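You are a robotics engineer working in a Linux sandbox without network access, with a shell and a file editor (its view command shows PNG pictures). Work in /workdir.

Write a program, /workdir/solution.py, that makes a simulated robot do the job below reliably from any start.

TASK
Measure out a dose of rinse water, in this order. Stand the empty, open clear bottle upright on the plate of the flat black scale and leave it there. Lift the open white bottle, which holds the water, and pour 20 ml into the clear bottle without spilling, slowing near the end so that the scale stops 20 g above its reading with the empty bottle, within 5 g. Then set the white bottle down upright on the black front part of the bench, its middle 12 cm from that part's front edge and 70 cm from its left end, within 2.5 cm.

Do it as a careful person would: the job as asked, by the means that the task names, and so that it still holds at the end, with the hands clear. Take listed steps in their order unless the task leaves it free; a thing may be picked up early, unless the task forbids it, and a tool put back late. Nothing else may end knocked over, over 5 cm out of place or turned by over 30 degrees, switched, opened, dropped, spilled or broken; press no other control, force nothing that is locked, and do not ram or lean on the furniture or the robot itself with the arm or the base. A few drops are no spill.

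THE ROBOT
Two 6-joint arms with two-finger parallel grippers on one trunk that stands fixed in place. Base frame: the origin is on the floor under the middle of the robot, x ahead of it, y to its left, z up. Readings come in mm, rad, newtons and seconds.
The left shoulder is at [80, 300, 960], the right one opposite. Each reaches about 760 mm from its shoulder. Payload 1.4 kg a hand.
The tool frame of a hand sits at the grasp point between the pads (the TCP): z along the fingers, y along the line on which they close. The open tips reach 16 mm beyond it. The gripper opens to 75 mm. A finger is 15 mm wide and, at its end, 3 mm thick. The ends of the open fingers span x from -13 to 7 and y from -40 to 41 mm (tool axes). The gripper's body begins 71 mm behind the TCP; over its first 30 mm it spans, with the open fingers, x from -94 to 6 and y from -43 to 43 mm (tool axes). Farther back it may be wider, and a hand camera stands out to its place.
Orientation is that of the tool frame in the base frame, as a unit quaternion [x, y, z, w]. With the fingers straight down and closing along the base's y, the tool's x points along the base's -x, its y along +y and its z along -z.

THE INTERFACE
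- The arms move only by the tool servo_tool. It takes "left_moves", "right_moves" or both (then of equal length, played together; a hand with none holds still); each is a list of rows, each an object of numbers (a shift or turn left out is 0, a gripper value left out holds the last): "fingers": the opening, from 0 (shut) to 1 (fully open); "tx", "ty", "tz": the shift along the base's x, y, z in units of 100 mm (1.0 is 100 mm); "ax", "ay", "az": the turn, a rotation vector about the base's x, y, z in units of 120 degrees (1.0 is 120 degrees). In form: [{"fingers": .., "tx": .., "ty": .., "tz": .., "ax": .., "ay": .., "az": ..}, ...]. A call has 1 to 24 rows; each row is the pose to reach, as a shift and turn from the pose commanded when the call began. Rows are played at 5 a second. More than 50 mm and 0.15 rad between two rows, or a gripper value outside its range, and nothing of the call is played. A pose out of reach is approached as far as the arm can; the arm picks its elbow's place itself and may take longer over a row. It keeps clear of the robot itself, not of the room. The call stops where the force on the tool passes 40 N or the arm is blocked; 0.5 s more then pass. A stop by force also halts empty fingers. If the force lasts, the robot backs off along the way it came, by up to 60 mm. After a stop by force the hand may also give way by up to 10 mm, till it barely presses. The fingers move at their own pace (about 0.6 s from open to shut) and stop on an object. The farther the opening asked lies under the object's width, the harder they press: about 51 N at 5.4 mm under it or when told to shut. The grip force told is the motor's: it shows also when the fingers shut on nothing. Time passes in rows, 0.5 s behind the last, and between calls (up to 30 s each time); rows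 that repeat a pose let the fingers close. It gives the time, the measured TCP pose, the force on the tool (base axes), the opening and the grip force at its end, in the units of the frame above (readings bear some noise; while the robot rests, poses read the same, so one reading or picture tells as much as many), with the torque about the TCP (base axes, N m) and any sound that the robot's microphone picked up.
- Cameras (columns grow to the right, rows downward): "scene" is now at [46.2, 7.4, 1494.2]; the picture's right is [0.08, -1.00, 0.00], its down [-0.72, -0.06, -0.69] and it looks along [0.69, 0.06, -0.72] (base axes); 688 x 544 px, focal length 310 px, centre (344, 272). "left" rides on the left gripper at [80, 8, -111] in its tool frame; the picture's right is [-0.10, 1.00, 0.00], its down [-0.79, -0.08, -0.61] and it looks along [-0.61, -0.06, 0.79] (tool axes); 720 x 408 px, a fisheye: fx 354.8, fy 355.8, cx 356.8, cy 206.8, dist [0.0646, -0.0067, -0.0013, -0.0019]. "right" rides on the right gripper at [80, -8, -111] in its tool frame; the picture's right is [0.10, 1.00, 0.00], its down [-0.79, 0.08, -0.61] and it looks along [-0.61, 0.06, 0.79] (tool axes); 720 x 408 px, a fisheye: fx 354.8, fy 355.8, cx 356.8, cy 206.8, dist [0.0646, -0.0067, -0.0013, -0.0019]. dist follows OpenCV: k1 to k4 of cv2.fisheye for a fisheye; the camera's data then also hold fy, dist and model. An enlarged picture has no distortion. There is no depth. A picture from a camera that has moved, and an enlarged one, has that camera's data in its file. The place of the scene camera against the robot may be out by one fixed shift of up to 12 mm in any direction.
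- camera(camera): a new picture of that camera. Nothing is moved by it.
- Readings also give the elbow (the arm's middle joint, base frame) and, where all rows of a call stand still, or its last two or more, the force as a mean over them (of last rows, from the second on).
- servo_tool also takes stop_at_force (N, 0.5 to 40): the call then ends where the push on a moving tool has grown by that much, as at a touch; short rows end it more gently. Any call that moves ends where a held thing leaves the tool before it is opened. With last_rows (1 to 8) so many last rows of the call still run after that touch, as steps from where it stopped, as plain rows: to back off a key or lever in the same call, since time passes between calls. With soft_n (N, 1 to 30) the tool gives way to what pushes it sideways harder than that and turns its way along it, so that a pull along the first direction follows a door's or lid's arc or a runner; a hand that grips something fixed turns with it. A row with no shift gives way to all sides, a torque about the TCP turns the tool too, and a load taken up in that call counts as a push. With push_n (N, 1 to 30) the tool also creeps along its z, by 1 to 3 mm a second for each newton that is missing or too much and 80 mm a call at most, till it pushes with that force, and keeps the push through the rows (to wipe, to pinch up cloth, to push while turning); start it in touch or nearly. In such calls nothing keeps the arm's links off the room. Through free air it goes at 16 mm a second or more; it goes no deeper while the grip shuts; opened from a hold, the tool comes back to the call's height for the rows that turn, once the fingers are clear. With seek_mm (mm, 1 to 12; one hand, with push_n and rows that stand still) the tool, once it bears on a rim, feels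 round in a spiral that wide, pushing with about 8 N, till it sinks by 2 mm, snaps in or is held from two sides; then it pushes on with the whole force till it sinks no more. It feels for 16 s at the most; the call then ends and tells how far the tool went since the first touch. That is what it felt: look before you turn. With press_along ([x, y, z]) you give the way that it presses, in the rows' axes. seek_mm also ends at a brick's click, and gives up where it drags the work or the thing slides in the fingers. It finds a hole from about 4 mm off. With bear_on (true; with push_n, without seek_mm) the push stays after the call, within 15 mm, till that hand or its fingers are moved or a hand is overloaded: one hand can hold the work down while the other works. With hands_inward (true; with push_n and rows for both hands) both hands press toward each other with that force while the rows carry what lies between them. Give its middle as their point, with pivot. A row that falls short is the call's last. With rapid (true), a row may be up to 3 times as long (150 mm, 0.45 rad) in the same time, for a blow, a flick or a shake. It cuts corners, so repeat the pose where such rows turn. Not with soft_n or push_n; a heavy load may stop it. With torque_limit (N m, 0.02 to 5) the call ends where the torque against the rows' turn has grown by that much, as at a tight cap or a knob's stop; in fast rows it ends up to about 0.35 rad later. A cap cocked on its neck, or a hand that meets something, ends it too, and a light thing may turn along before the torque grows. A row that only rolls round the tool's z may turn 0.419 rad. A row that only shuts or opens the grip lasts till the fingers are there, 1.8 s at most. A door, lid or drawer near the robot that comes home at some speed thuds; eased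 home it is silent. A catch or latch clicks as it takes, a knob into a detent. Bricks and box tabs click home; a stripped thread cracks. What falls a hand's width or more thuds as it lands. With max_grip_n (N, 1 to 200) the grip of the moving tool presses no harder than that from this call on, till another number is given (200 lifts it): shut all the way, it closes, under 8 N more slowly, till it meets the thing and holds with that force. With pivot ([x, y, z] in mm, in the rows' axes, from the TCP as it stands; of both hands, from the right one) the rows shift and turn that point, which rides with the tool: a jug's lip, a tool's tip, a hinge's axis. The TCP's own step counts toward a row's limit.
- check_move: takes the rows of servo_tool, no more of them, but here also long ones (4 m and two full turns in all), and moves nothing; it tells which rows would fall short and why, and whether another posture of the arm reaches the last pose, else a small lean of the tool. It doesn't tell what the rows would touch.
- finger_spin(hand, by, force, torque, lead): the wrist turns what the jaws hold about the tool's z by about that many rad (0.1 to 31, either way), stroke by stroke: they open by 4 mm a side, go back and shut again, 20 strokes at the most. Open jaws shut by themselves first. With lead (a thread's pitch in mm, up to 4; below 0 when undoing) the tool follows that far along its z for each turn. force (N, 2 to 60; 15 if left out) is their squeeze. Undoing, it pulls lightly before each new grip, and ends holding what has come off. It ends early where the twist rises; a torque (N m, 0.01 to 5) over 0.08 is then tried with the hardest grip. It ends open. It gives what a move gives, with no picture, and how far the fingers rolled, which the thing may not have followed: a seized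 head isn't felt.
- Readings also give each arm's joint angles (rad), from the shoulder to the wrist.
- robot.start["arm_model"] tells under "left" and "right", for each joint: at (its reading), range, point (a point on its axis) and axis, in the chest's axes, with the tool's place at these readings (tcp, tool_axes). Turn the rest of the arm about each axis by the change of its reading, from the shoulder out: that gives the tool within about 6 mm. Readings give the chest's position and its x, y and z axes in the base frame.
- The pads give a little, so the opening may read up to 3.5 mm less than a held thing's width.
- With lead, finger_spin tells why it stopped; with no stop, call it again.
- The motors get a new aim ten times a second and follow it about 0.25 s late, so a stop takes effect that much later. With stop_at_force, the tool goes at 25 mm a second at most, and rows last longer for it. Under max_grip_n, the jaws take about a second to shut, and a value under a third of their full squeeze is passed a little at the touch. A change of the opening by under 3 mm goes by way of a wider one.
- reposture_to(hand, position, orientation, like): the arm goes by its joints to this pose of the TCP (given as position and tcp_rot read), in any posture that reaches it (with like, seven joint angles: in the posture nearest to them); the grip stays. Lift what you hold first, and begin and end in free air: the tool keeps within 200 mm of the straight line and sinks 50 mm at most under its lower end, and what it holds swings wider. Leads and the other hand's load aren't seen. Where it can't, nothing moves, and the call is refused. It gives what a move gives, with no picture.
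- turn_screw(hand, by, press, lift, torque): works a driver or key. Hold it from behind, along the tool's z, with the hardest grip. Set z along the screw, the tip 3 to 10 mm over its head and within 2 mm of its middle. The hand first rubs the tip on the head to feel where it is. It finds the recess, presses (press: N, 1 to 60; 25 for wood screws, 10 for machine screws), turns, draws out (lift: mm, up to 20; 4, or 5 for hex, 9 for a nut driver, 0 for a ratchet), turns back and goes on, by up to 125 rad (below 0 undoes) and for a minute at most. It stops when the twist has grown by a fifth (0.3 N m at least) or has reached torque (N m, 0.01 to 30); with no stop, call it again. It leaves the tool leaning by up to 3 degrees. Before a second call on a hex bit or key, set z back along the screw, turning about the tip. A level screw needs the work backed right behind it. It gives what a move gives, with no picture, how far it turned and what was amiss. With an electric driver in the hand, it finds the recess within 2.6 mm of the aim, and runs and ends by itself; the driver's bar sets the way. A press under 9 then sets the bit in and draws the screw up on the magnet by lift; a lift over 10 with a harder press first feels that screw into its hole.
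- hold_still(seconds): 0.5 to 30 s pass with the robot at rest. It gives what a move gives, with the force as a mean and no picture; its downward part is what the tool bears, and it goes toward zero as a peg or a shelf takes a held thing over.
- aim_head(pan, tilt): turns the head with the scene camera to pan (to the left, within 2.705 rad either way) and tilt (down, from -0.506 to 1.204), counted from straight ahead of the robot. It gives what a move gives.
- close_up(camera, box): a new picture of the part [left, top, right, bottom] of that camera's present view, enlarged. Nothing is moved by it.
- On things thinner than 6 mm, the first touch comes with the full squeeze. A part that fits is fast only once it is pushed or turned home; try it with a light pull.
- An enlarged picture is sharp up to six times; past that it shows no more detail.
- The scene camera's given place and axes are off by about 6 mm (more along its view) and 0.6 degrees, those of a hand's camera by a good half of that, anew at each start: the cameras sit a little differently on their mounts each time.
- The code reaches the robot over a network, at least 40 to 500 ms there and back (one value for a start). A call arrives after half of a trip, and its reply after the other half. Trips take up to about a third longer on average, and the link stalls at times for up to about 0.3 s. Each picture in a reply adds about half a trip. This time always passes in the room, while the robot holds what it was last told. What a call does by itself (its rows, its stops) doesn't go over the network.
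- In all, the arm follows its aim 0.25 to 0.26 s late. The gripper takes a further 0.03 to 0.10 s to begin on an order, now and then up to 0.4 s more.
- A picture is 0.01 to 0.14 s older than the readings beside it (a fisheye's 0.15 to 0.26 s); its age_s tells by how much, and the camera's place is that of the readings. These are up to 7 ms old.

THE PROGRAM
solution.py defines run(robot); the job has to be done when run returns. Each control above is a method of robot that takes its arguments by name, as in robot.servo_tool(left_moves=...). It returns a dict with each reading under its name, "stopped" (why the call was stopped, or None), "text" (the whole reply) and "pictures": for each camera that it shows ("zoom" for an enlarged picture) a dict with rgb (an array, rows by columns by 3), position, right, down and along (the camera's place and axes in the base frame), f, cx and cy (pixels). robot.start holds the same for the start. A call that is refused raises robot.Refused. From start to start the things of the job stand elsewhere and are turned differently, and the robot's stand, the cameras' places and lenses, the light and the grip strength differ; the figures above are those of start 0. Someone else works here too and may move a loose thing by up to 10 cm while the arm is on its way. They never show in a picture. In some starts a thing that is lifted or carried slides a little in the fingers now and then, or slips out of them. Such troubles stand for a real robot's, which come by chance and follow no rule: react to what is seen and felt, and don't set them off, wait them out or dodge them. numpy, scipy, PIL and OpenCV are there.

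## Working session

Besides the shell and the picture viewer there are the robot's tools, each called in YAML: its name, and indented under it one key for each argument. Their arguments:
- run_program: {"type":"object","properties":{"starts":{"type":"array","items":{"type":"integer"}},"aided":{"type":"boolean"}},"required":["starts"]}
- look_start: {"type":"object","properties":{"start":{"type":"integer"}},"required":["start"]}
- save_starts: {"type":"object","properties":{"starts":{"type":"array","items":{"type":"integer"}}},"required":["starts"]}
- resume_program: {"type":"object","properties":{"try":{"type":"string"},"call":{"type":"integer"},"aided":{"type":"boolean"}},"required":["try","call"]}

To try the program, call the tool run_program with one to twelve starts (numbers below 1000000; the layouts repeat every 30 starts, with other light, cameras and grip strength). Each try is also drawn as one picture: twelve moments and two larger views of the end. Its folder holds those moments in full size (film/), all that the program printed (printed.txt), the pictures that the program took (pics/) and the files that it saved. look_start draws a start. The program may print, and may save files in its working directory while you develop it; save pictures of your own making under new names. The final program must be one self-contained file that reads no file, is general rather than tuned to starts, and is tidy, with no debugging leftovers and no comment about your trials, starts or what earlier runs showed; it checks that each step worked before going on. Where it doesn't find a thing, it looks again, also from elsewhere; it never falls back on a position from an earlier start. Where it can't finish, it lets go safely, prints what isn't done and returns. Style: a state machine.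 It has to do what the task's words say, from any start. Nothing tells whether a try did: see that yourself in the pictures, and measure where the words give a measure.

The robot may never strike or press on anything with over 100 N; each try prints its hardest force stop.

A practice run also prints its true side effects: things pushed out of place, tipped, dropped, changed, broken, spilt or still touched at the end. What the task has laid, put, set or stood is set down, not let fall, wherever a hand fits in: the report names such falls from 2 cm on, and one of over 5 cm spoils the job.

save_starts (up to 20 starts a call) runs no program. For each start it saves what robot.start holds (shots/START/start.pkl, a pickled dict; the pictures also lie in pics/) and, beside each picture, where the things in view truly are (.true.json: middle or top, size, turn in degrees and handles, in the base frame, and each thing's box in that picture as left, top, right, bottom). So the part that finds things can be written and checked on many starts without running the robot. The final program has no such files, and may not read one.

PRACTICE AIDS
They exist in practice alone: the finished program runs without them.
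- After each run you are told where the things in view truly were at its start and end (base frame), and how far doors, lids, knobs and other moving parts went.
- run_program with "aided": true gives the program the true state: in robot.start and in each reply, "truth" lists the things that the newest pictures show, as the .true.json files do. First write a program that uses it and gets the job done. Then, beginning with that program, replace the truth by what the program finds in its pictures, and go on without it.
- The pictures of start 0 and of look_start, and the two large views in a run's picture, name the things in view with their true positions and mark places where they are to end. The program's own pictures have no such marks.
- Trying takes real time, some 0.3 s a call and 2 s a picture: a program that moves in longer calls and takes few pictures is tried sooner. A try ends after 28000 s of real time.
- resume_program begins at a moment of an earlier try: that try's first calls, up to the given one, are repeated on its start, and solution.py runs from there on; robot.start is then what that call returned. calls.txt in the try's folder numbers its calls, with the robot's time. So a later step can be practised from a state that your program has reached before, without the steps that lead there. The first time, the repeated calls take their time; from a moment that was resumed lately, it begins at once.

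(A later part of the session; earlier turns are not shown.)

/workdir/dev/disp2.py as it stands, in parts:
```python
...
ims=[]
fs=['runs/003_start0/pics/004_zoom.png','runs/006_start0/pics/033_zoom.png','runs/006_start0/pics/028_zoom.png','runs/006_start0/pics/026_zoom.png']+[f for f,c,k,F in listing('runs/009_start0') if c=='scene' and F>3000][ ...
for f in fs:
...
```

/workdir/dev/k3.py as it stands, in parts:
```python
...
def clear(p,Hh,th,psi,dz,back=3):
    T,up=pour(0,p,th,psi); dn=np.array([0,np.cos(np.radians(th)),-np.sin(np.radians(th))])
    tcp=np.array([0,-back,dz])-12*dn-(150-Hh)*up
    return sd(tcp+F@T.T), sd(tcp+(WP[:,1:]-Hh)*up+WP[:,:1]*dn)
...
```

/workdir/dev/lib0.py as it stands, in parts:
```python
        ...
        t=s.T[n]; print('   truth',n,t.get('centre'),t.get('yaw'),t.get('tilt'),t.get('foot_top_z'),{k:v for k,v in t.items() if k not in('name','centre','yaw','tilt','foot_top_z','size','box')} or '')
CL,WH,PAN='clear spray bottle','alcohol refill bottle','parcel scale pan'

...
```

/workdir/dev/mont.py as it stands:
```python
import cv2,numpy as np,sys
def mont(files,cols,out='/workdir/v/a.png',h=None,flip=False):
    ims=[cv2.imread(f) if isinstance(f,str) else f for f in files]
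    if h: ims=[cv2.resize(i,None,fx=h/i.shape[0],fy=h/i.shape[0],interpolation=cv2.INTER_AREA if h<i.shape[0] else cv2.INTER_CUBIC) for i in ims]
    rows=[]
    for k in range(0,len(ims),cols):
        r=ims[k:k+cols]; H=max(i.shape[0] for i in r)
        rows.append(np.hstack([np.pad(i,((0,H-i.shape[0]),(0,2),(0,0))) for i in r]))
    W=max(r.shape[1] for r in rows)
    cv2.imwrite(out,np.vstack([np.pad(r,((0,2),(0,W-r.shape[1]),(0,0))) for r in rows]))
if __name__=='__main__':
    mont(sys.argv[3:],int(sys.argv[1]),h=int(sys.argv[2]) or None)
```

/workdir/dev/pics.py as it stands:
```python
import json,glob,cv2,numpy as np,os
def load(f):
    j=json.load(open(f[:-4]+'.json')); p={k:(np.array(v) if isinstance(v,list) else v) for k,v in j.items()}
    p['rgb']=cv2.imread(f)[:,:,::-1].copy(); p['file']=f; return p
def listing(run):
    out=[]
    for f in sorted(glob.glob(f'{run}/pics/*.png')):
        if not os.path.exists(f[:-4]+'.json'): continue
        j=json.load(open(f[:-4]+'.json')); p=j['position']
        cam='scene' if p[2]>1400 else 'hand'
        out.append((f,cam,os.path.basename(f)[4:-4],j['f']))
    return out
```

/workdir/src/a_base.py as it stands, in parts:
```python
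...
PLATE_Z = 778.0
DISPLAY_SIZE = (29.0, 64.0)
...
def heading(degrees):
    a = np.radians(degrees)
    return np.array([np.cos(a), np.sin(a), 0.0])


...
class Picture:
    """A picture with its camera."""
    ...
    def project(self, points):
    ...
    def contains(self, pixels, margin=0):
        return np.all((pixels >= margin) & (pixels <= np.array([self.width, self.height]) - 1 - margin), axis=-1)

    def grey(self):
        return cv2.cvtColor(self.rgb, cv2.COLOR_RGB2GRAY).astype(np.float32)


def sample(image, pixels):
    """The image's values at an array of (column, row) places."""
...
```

View /workdir/v/a.png

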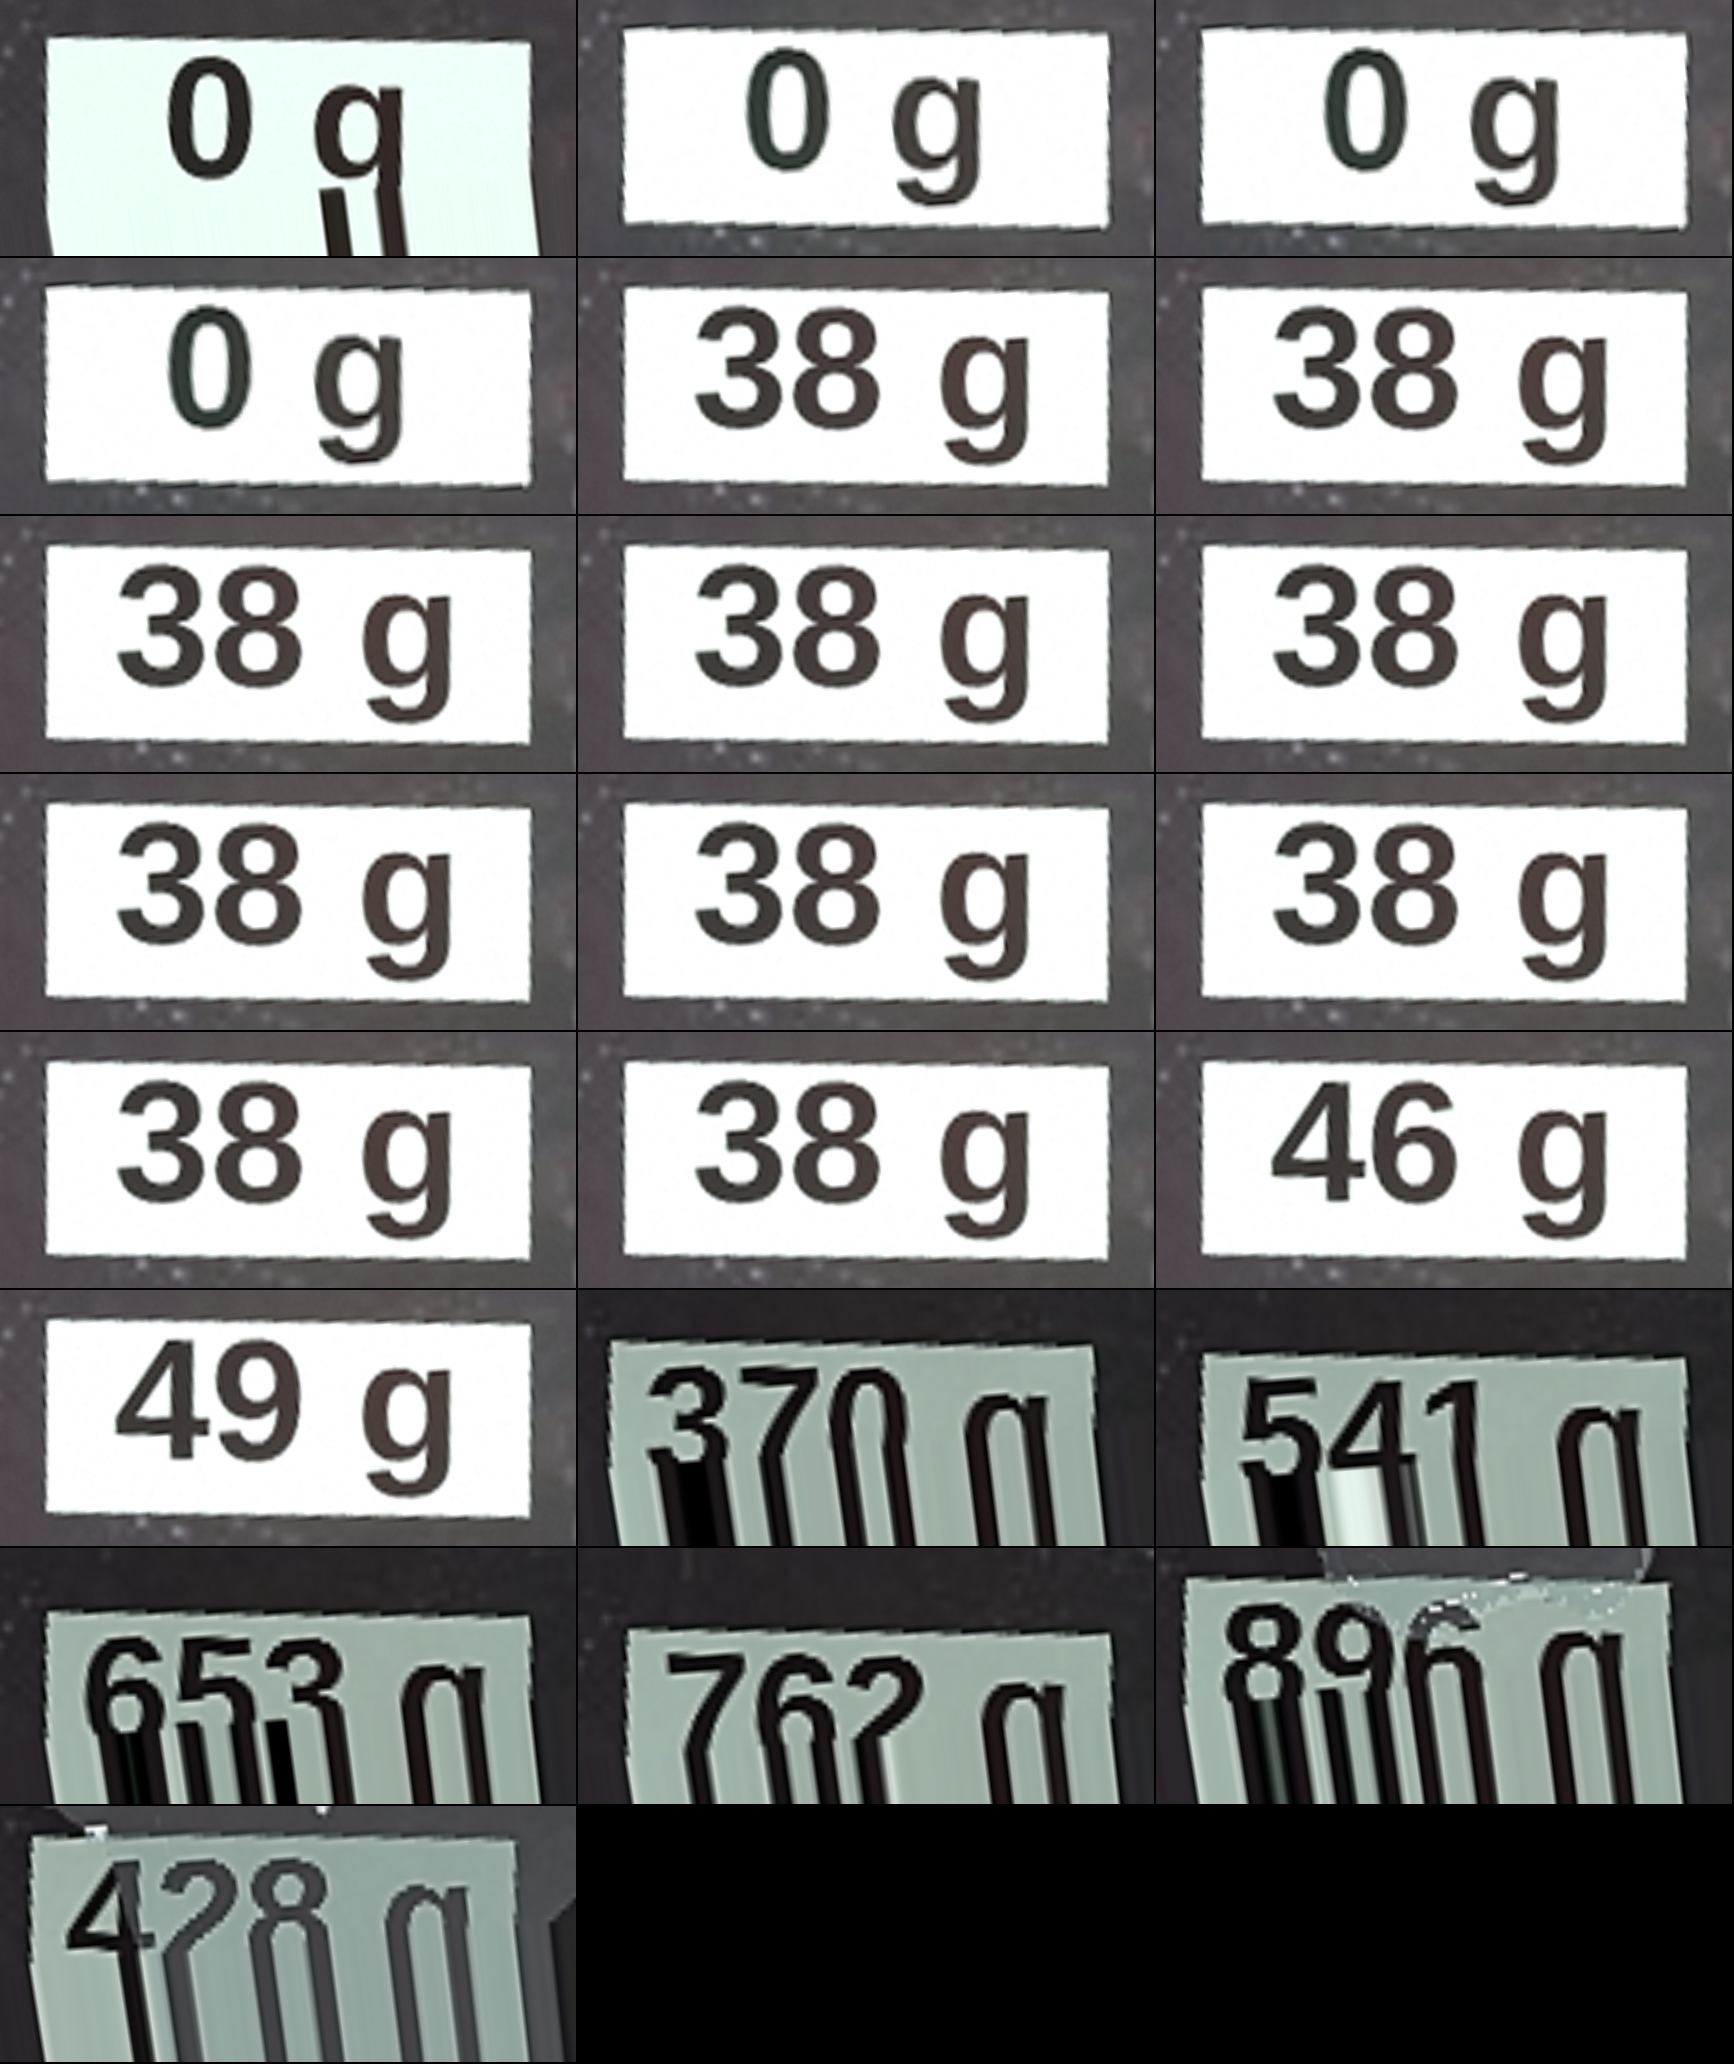

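```bash
cd /workdir; cat > dev/top.py <<'E'
import sys; sys.path.insert(0,'/workdir/dev')
exec(open('/workdir/src/a_base.py').read())
from pics import *; from mont import mont
def top(p,z=760,x=(250,850),y=(-850,700),s=1.0):
    X,Y=np.mgrid[x[1]:x[0]:-s,y[1]:y[0]:-s]
    return sample(p.rgb,p.project(np.stack([X,Y,0*X+z],-1)))[:,:,::-1]
if __name__=='__main__':
    mont([top(Picture(load(f))) for f in sys.argv[1:]],1)
E
python3 dev/top.py runs/005_start0/pics/004_scene.png runs/006_start0/pics/004_scene.png shots/6/pics/000_scene.png; python3 -c "
import sys; sys.path.insert(0,'dev')
from mont import *
mont(['runs/006_start0/pics/004_scene.png','runs/007_start0/pics/059_right.png','runs/007_start0/pics/062_right.png','runs/006_start0/pics/052_right.png'],2,out='v/b.png',h=600)"
```

```text
(no output)
```

View /workdir/v/a.png

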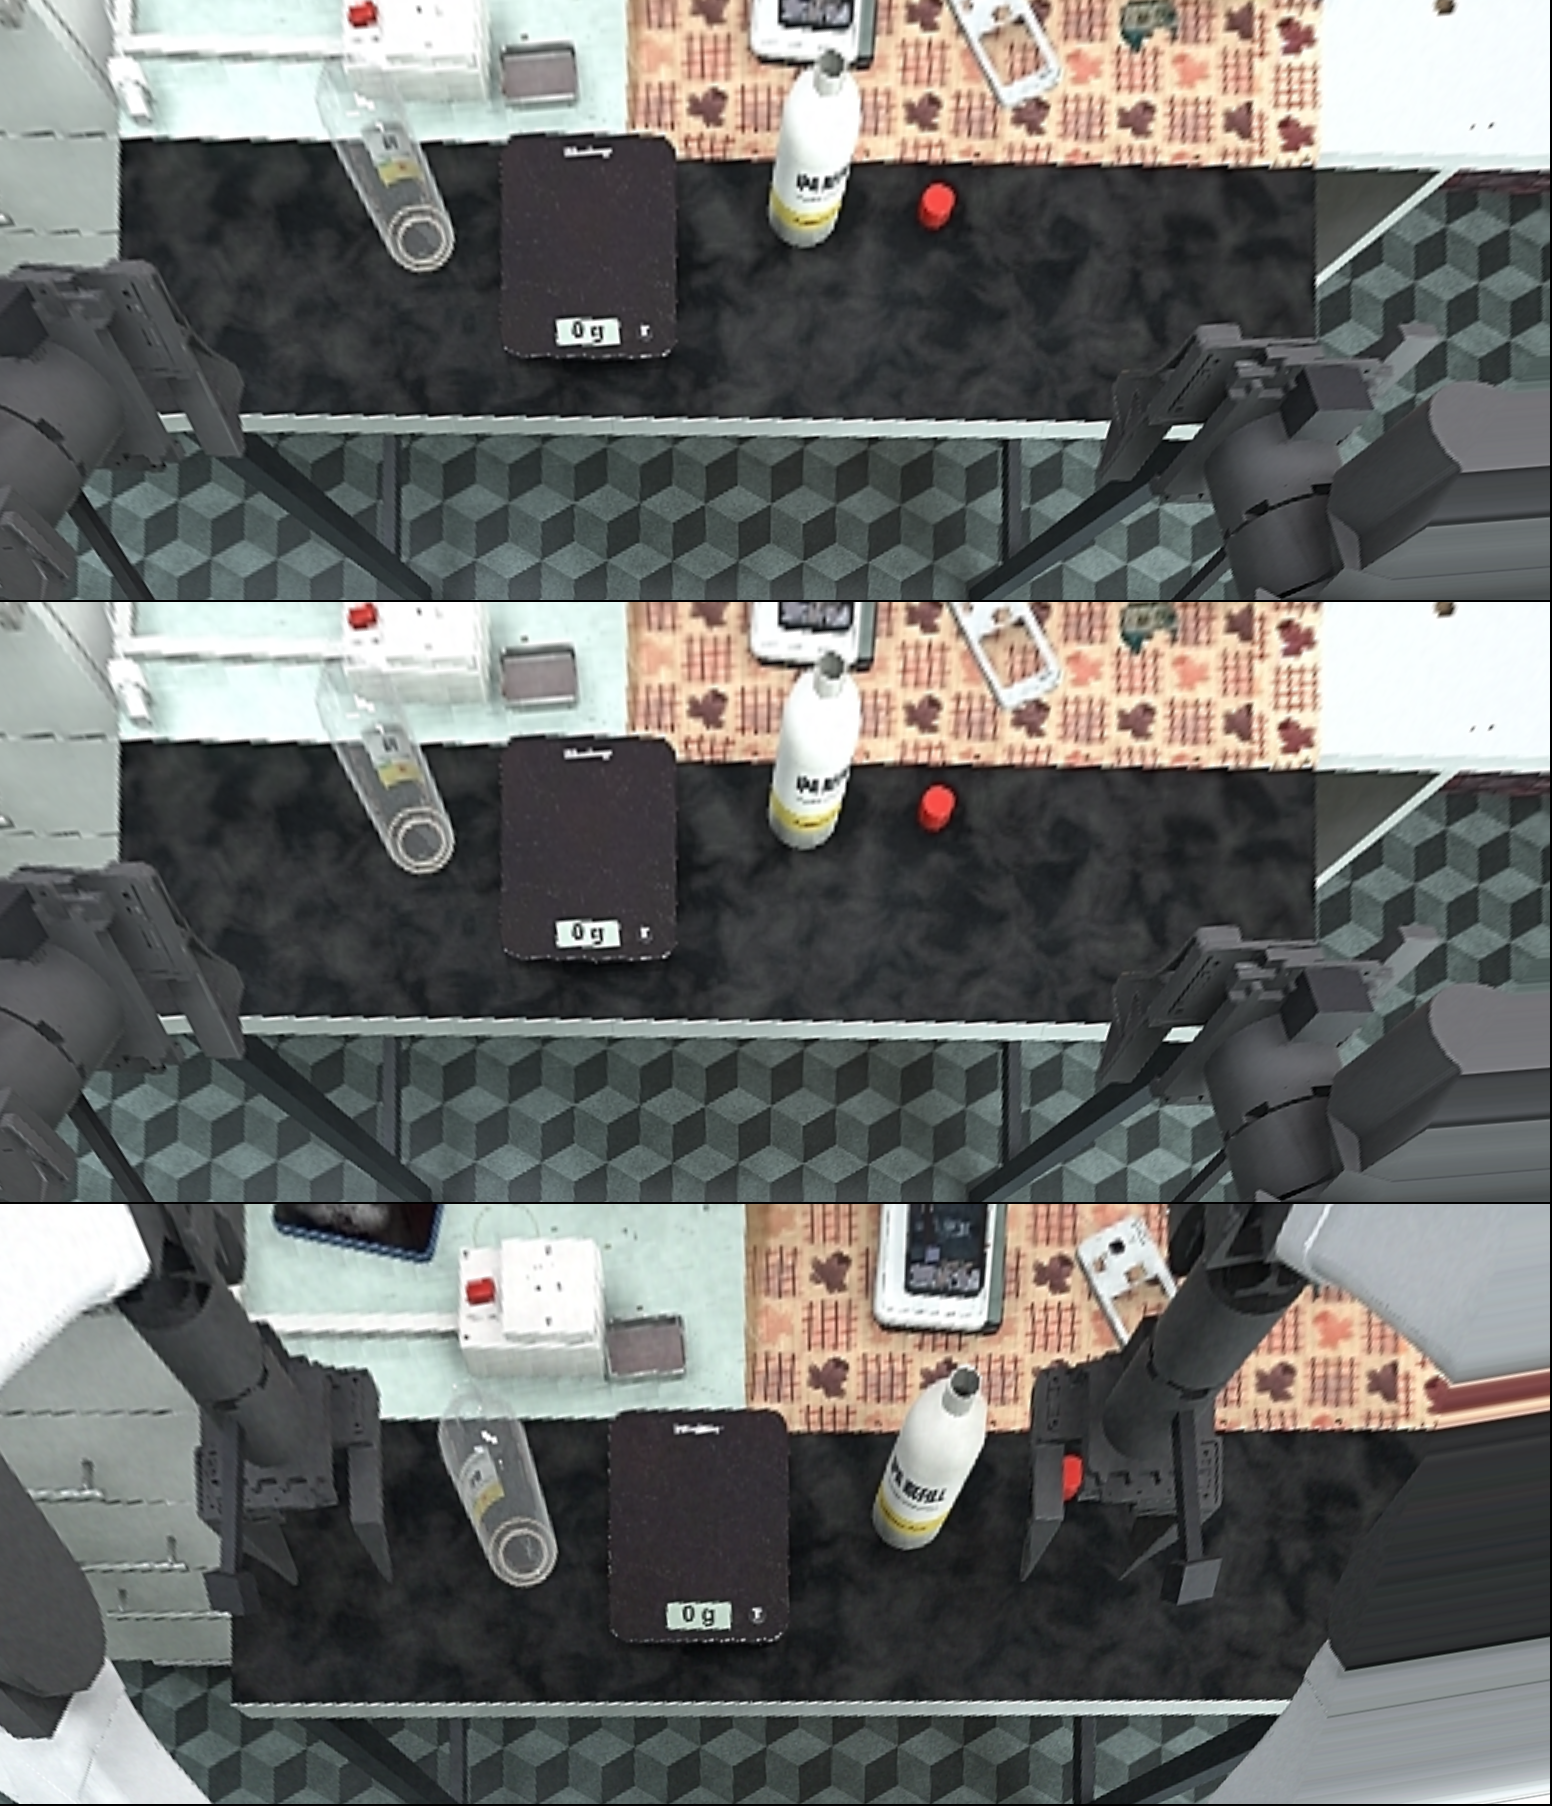

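View /workdir/v/b.png

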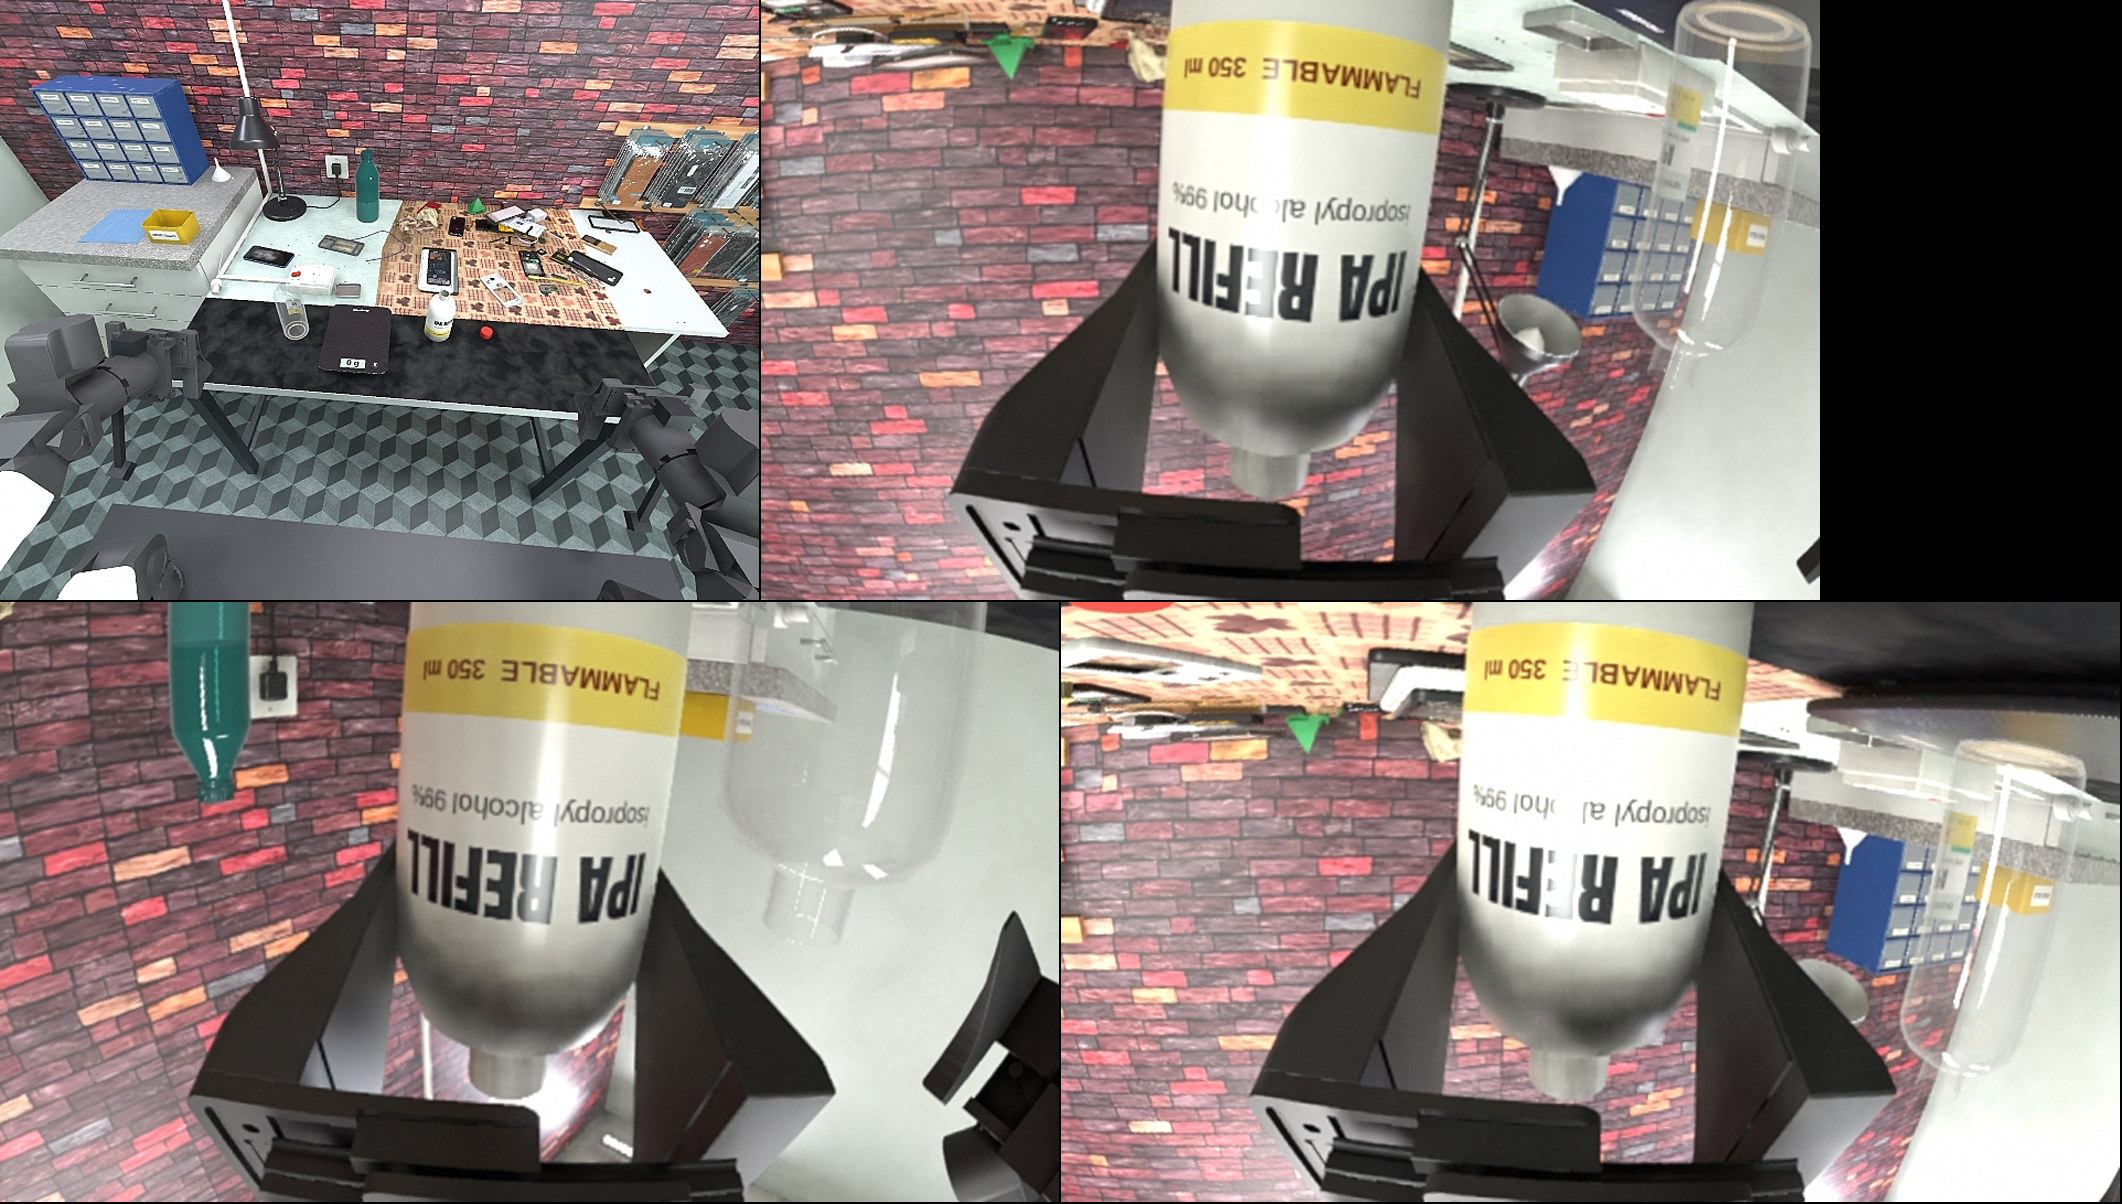

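```bash
cd /workdir; cat > dev/tips.py <<'E'
import sys; sys.path.insert(0,'/workdir/dev')
exec(open('/workdir/src/a_base.py').read())
from pics import *; from mont import mont
import pickle
ims=[]
for s in range(0,8):
    S=pickle.load(open(f'shots/{s}/start.pkl','rb'))
    for h in('left','right'):
        p=Picture(S['pictures'][h]); P=np.array(S[h+'_position']); R=Rotation.from_quat(S[h+'_tcp_rot']).as_matrix()
        im=cv2.resize(p.rgb[:,:,::-1],None,fx=2,fy=2,interpolation=cv2.INTER_CUBIC)
        for y in(-37.5,37.5):
            for x,z in((0,16),(0,0),(7,0),(-7,0),(7,-30)):
                u,v=(p.project(P+R@[x,y,z])+.5)*2-.5; cv2.circle(im,(int(u),int(v)),2,(0,255,0),-1)
        ims.append(im[200:700,440:1000])
        print(s,h,(R.T@(p.origin-P)).round(1),(p.axes@R).round(3)[[0,2]].ravel(),p.focal,p.centre)
mont(ims,4,h=400)
E
python3 dev/tips.py
```

```text
0 left [  80.4    8.3 -110.2] [-0.096  0.995  0.    -0.609 -0.059  0.791] [354.8 355.8] [356.3 206.3]
0 right [  79.7   -9.  -110.5] [ 0.099  0.995 -0.001 -0.609  0.062  0.79 ] [354.8 355.8] [356.3 206.3]
1 left [  79.7    8.1 -109.6] [-0.098  0.995 -0.    -0.61  -0.06   0.79 ] [354.8 355.8] [356.3 206.3]
1 right [  81.4   -9.  -110.6] [ 0.098  0.995  0.001 -0.609  0.059  0.791] [354.8 355.8] [356.3 206.3]
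2 left [  80.7    8.  -109.8] [-0.098  0.995  0.001 -0.61  -0.061  0.79 ] [354.8 355.8] [356.3 206.3]
2 right [  79.1   -7.7 -110.6] [ 0.098  0.995  0.    -0.61   0.06   0.79 ] [354.8 355.8] [356.3 206.3]
3 left [  80.4    7.5 -110.7] [-0.097  0.995  0.    -0.608 -0.059  0.792] [354.8 355.8] [356.3 206.3]
3 right [  81.1   -7.  -110.6] [ 0.097  0.995 -0.001 -0.609  0.06   0.791] [354.8 355.8] [356.3 206.3]
4 left [  80.6    7.4 -110.2] [-0.096  0.995 -0.    -0.609 -0.059  0.791] [354.8 355.8] [356.3 206.3]
4 right [  80.7   -6.7 -110.7] [ 0.097  0.995 -0.    -0.609  0.06   0.791] [354.8 355.8] [356.3 206.3]
5 left [  80.6    7.7 -110.3] [-0.1    0.995  0.    -0.608 -0.061  0.791] [354.8 355.8] [356.3 206.3]
5 right [  81.2   -6.8 -110.8] [ 0.096  0.995  0.    -0.609  0.058  0.791] [354.8 355.8] [356.3 206.3]
6 left [  80.6    7.9 -110.5] [-0.097  0.995 -0.001 -0.609 -0.059  0.791] [354.8 355.8] [356.3 206.3]
6 right [  80.2   -6.9 -110.5] [ 0.097  0.995 -0.002 -0.61   0.061  0.79 ] [354.8 355.8] [356.3 206.3]
7 left [  80.6    7.8 -110.2] [-0.097  0.995  0.001 -0.61  -0.06   0.79 ] [354.8 355.8] [356.3 206.3]
7 right [  81.    -7.3 -110.6] [ 0.098  0.995 -0.    -0.609  0.061  0.791] [354.8 355.8] [356.3 206.3]
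```

View /workdir/v/a.png

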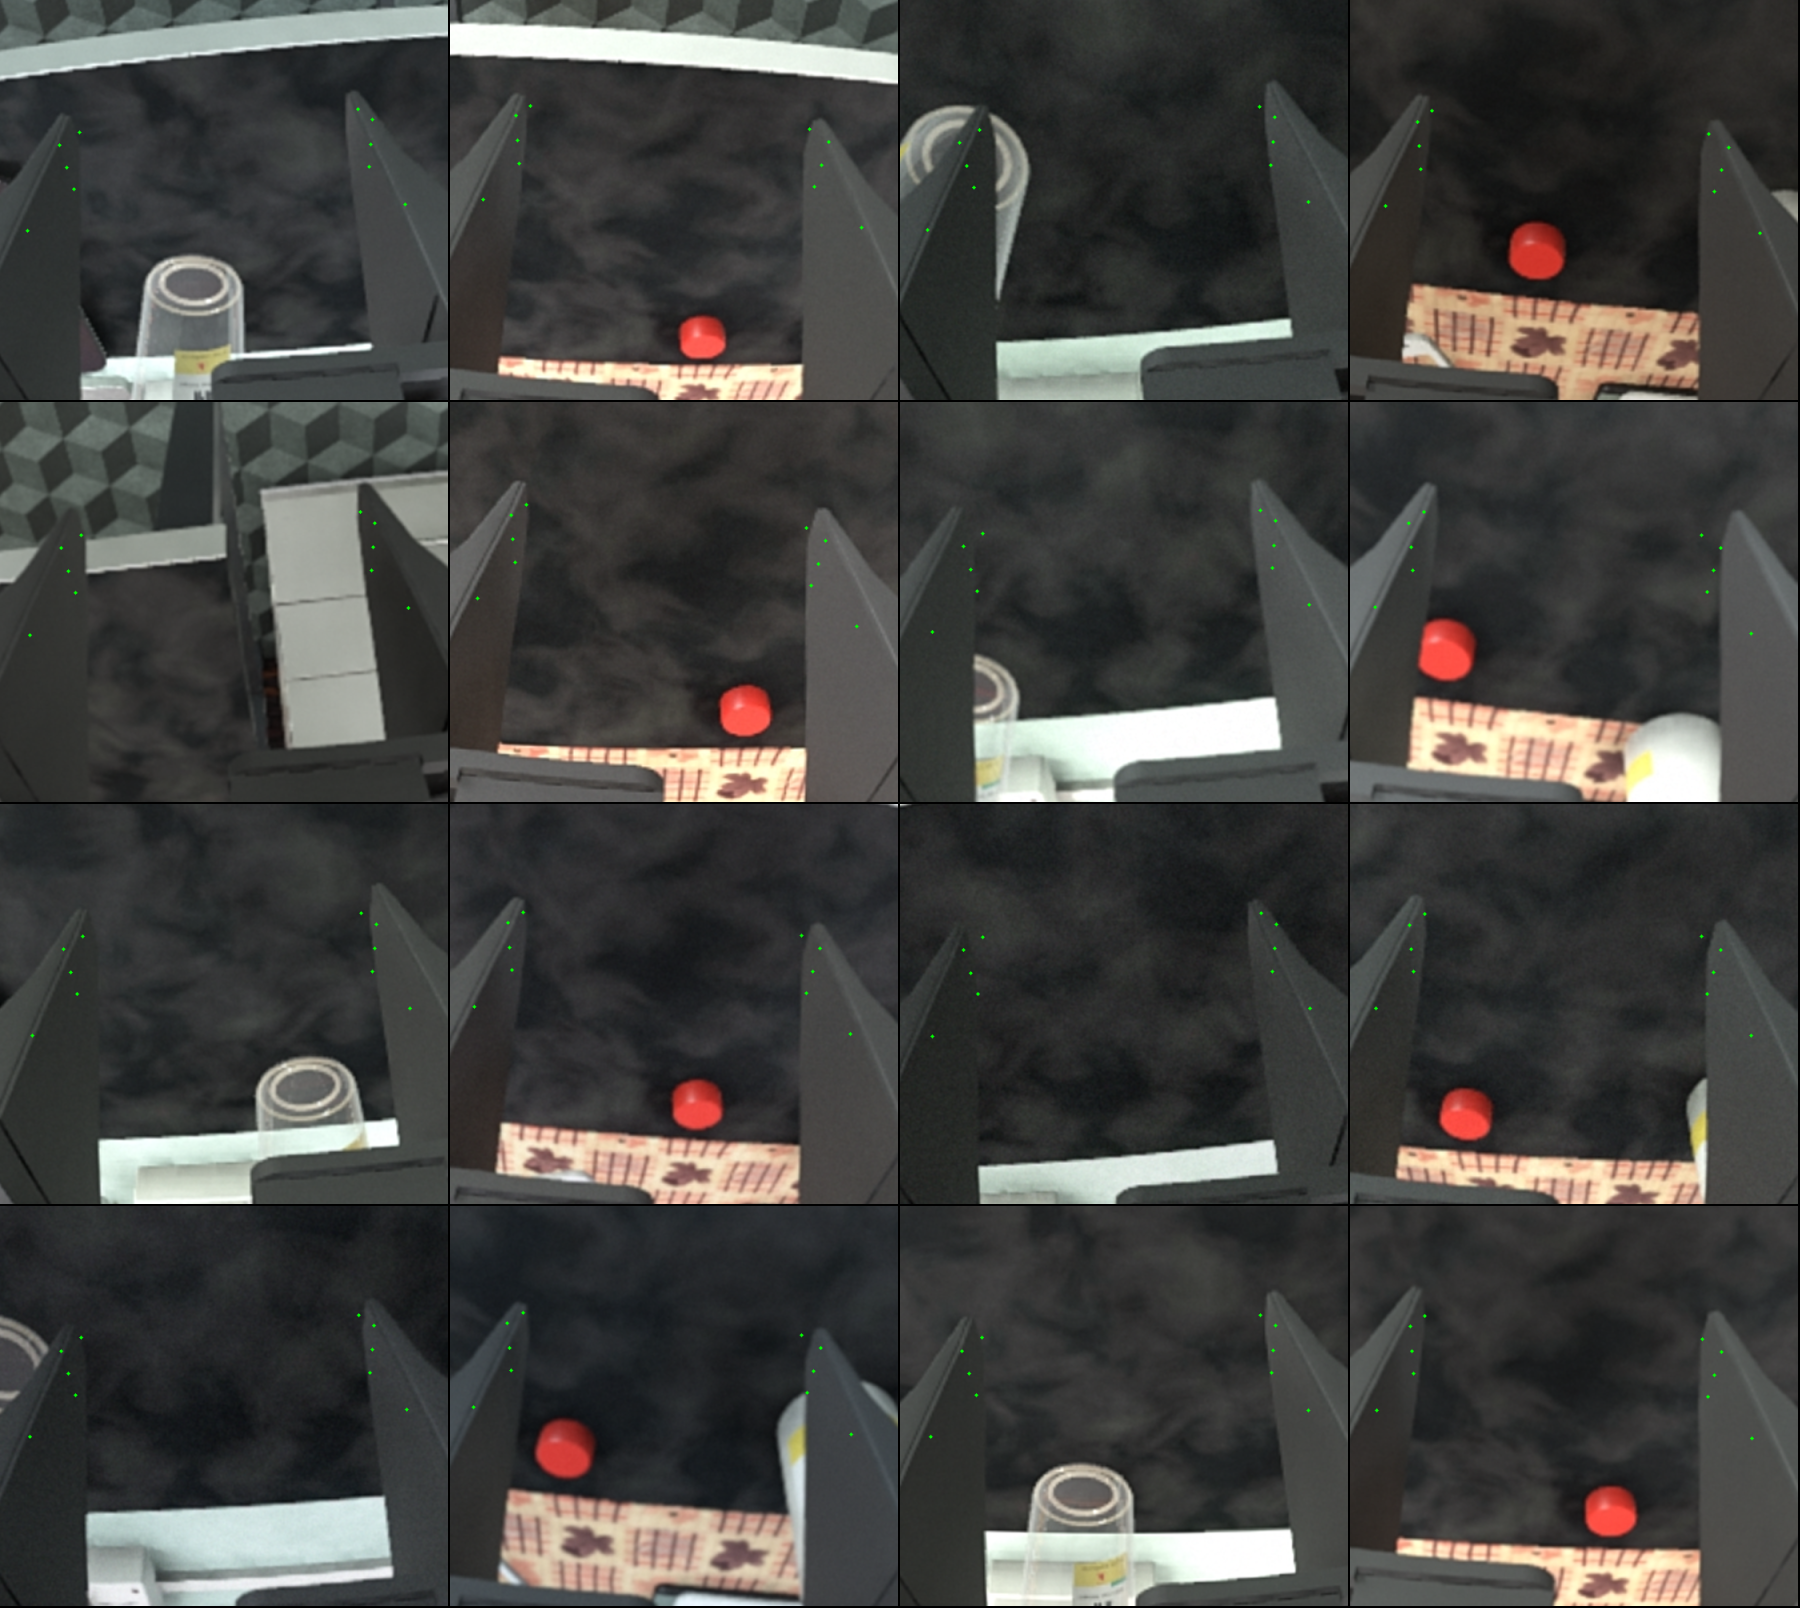

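```bash
cd /workdir; sed -i 's/^DISPLAY_SIZE = .*/DISPLAY_SIZE = (24.4, 60.5)/' src/a_base.py
cat > src/b1_scale.py <<'E'


# ---------------------------------------------------------------- the scale

def top_view(picture, image, middle, half, step, z, yaw=0.0):
    """The level z seen from above, far side up, and the place of each of its pixels."""
    ahead, aside = np.mgrid[half[0]:-half[0]:-step, half[1]:-half[1]:-step]
    places = [*middle[:2], z] + ahead[..., None] * heading(yaw) + aside[..., None] * heading(yaw + 90)
    return sample(image, picture.project(places)), places


def find_display(picture, middle, half, step):
    """The middle and the turn of the scale's display, a bright oblong on a dark plate, or None."""
    view, places = top_view(picture, picture.grey(), middle, half, step, PLATE_Z)
    view[~picture.contains(picture.project(places))] = 0
    window = np.ones((int(40 / step) | 1,) * 2, np.uint8)
    bright, dark = cv2.dilate(view, window), cv2.erode(view, window)
    lit = ((view > (bright + dark) / 2) & (bright > 1.7 * dark + 30)).astype(np.uint8)
    best, found = 7.0, None
    for contour in cv2.findContours(lit, cv2.RETR_LIST, cv2.CHAIN_APPROX_NONE)[0]:
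        rim = places[contour[:, 0, 1], contour[:, 0, 0], :2].astype(np.float32)
        centre, size, angle = cv2.minAreaRect(rim)
        misfit = np.abs(np.sort(size) + step - DISPLAY_SIZE).max()
        filled = cv2.contourArea(cv2.convexHull(rim)) > 0.8 * size[0] * size[1]
        if misfit < best and filled and cv2.contourArea(contour, True) < 0:
            yaw = angle if size[0] < size[1] else angle + 90
            best, found = misfit, (np.array([*centre, PLATE_Z]), (yaw + 90) % 180 - 90)
    return found


def oval(y, wide, high):
    a = np.linspace(0, 2 * np.pi, 25)
    square = (np.abs(np.cos(a)) ** 2.4 + np.abs(np.sin(a)) ** 2.4) ** (1 / 2.4)
    return np.column_stack([wide * np.cos(a) / square, y + high * np.sin(a) / square])


SIX = [(3.4, -4.7), (2.3, -6.1), (0.3, -6.5), (-2.4, -5.2), (-3.6, -2), (-3.6, 2), (-2.6, 5.3), (0.2, 6.5),
       (2.9, 5.3), (3.8, 2.5), (2.9, -0.2), (0.4, -1.2), (-3.3, 0.6)]
FIGURES = [  # the strokes of 0 to 9, in mm from a figure's middle
    [oval(0, 3.8, 6.5)],
    [[(-3.2, -3.6), (0.8, -6.3), (0.8, 6.3)], [(-3.2, 6.4), (4.2, 6.4)]],
    [[(-3.6, -3.9), (-2.6, -5.6), (0, -6.4), (2.7, -5.6), (3.6, -3.2), (2.6, -0.8), (-2.4, 3.6), (-3.9, 6.3), (4, 6.3)]],
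    [[(-3.6, -4.1), (-2.5, -5.7), (0, -6.4), (2.6, -5.6), (3.5, -3.4), (2.5, -1.2), (-0.6, -0.3), (2.8, 0.6),
      (3.9, 3), (2.8, 5.5), (0, 6.4), (-2.8, 5.6), (-3.9, 3.8)]],
    [[(2.3, 6.4), (2.3, -6.3), (1.4, -6.3), (-4.5, 3.2), (4.6, 3.2)]],
    [[(3.4, -6.3), (-2.9, -6.3), (-3.3, -0.4), (0.3, -1.6), (3, -0.4), (4, 2.4), (3, 5.3), (0, 6.4), (-2.6, 5.7), (-3.8, 4.1)]],
    [SIX],
    [[(-3.9, -6.3), (3.9, -6.3), (0.4, -0.3), (-1.2, 6.4)]],
    [oval(-3.4, 3.5, 3.1), oval(3.1, 3.9, 3.4)],
    [-np.array(SIX)],
]


def read_display(picture, centre, yaw):
    """The grams that the display shows, or None where they cannot be made out."""
    step, pitch = 0.25, 12.1
    view = top_view(picture, picture.grey(), centre, np.array(DISPLAY_SIZE) / 2, step, PLATE_Z, yaw)[0]
    paper = np.percentile(view, 80)
    view = cv2.GaussianBlur(cv2.copyMakeBorder(view[3:, 3:-3], 11, 0, 23, 3, cv2.BORDER_CONSTANT, value=paper), None, 1.5)
    likeness = []
    for strokes in FIGURES:
        figure = np.full((67, 47), 255, np.uint8)
        lines = [np.round((np.array(s) / step + (23, 33)) * 16).astype(np.int32) for s in strokes]
        cv2.polylines(figure, lines, False, 0, 10, cv2.LINE_AA, 4)
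        figure = cv2.GaussianBlur(figure.astype(np.float32), None, 2.0)
        likeness.append(cv2.matchTemplate(view, figure, cv2.TM_CCOEFF_NORMED)[8:23].max(axis=0))
    likeness = np.array(likeness)
    for count in (3, 2, 1):
        middles = DISPLAY_SIZE[1] / 2 - 3.7 - pitch * count / 2 + pitch * np.arange(count)
        cells = np.array([likeness[:, max(0, c - 5):c + 6].max(axis=1) for c in (middles / step - 3).astype(int)])
        if cells.max(axis=1).min() > 0.75:
            return int("".join(map(str, cells.argmax(axis=1))))
    return None
E
cat > dev/t_ocr.py <<'E'
import sys; sys.path.insert(0,'/workdir/dev')
src=open('/workdir/src/a_base.py').read()+open('/workdir/src/b1_scale.py').read().replace("        if cells.max","        DBG.append(np.sort(cells)[:,-2:].round(2).tolist())\n        if cells.max")
DBG=[]; exec(src)
from pics import *; import pickle,time
fs=['runs/006_start0/pics/033_zoom.png','runs/006_start0/pics/042_zoom.png']+[f for f,c,k,F in listing('runs/009_start0') if c=='scene' and F>1000][12:]
for f in fs:
    p=Picture(load(f)); DBG.clear(); t=time.time(); d=find_display(p,[507,110],(40,60),.5)
    print(f,d,d and read_display(p,*d),DBG,round(time.time()-t,2))
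for s in range(30):
    S=pickle.load(open(f'shots/{s}/start.pkl','rb')); p=Picture(S['pictures']['scene'])
    T={t['name']:t for t in json.load(open(f'shots/{s}/pics/000_scene.true.json'))['things']}
    d=find_display(p,[550,0],(250,400),1.)
    print(s,d and (d[0]-T['parcel scale pan']['centre']).round(1),d and round(d[1],1))
E
python3 dev/t_ocr.py
```

```text
Traceback (most recent call last):
  File "/workdir/dev/t_ocr.py", line 8, in <module>
    print(f,d,d and read_display(p,*d),DBG,round(time.time()-t,2))
                    ~~~~~~~~~~~~^^^^^^
  File "<string>", line 152, in read_display
cv2.error: OpenCV(4.12.0) :-1: error: (-5:Bad argument) in function 'copyMakeBorder'
> Overload resolution failed:
>  - Scalar value for argument 'value' is not numeric
>  - Scalar value for argument 'value' is not numeric
```

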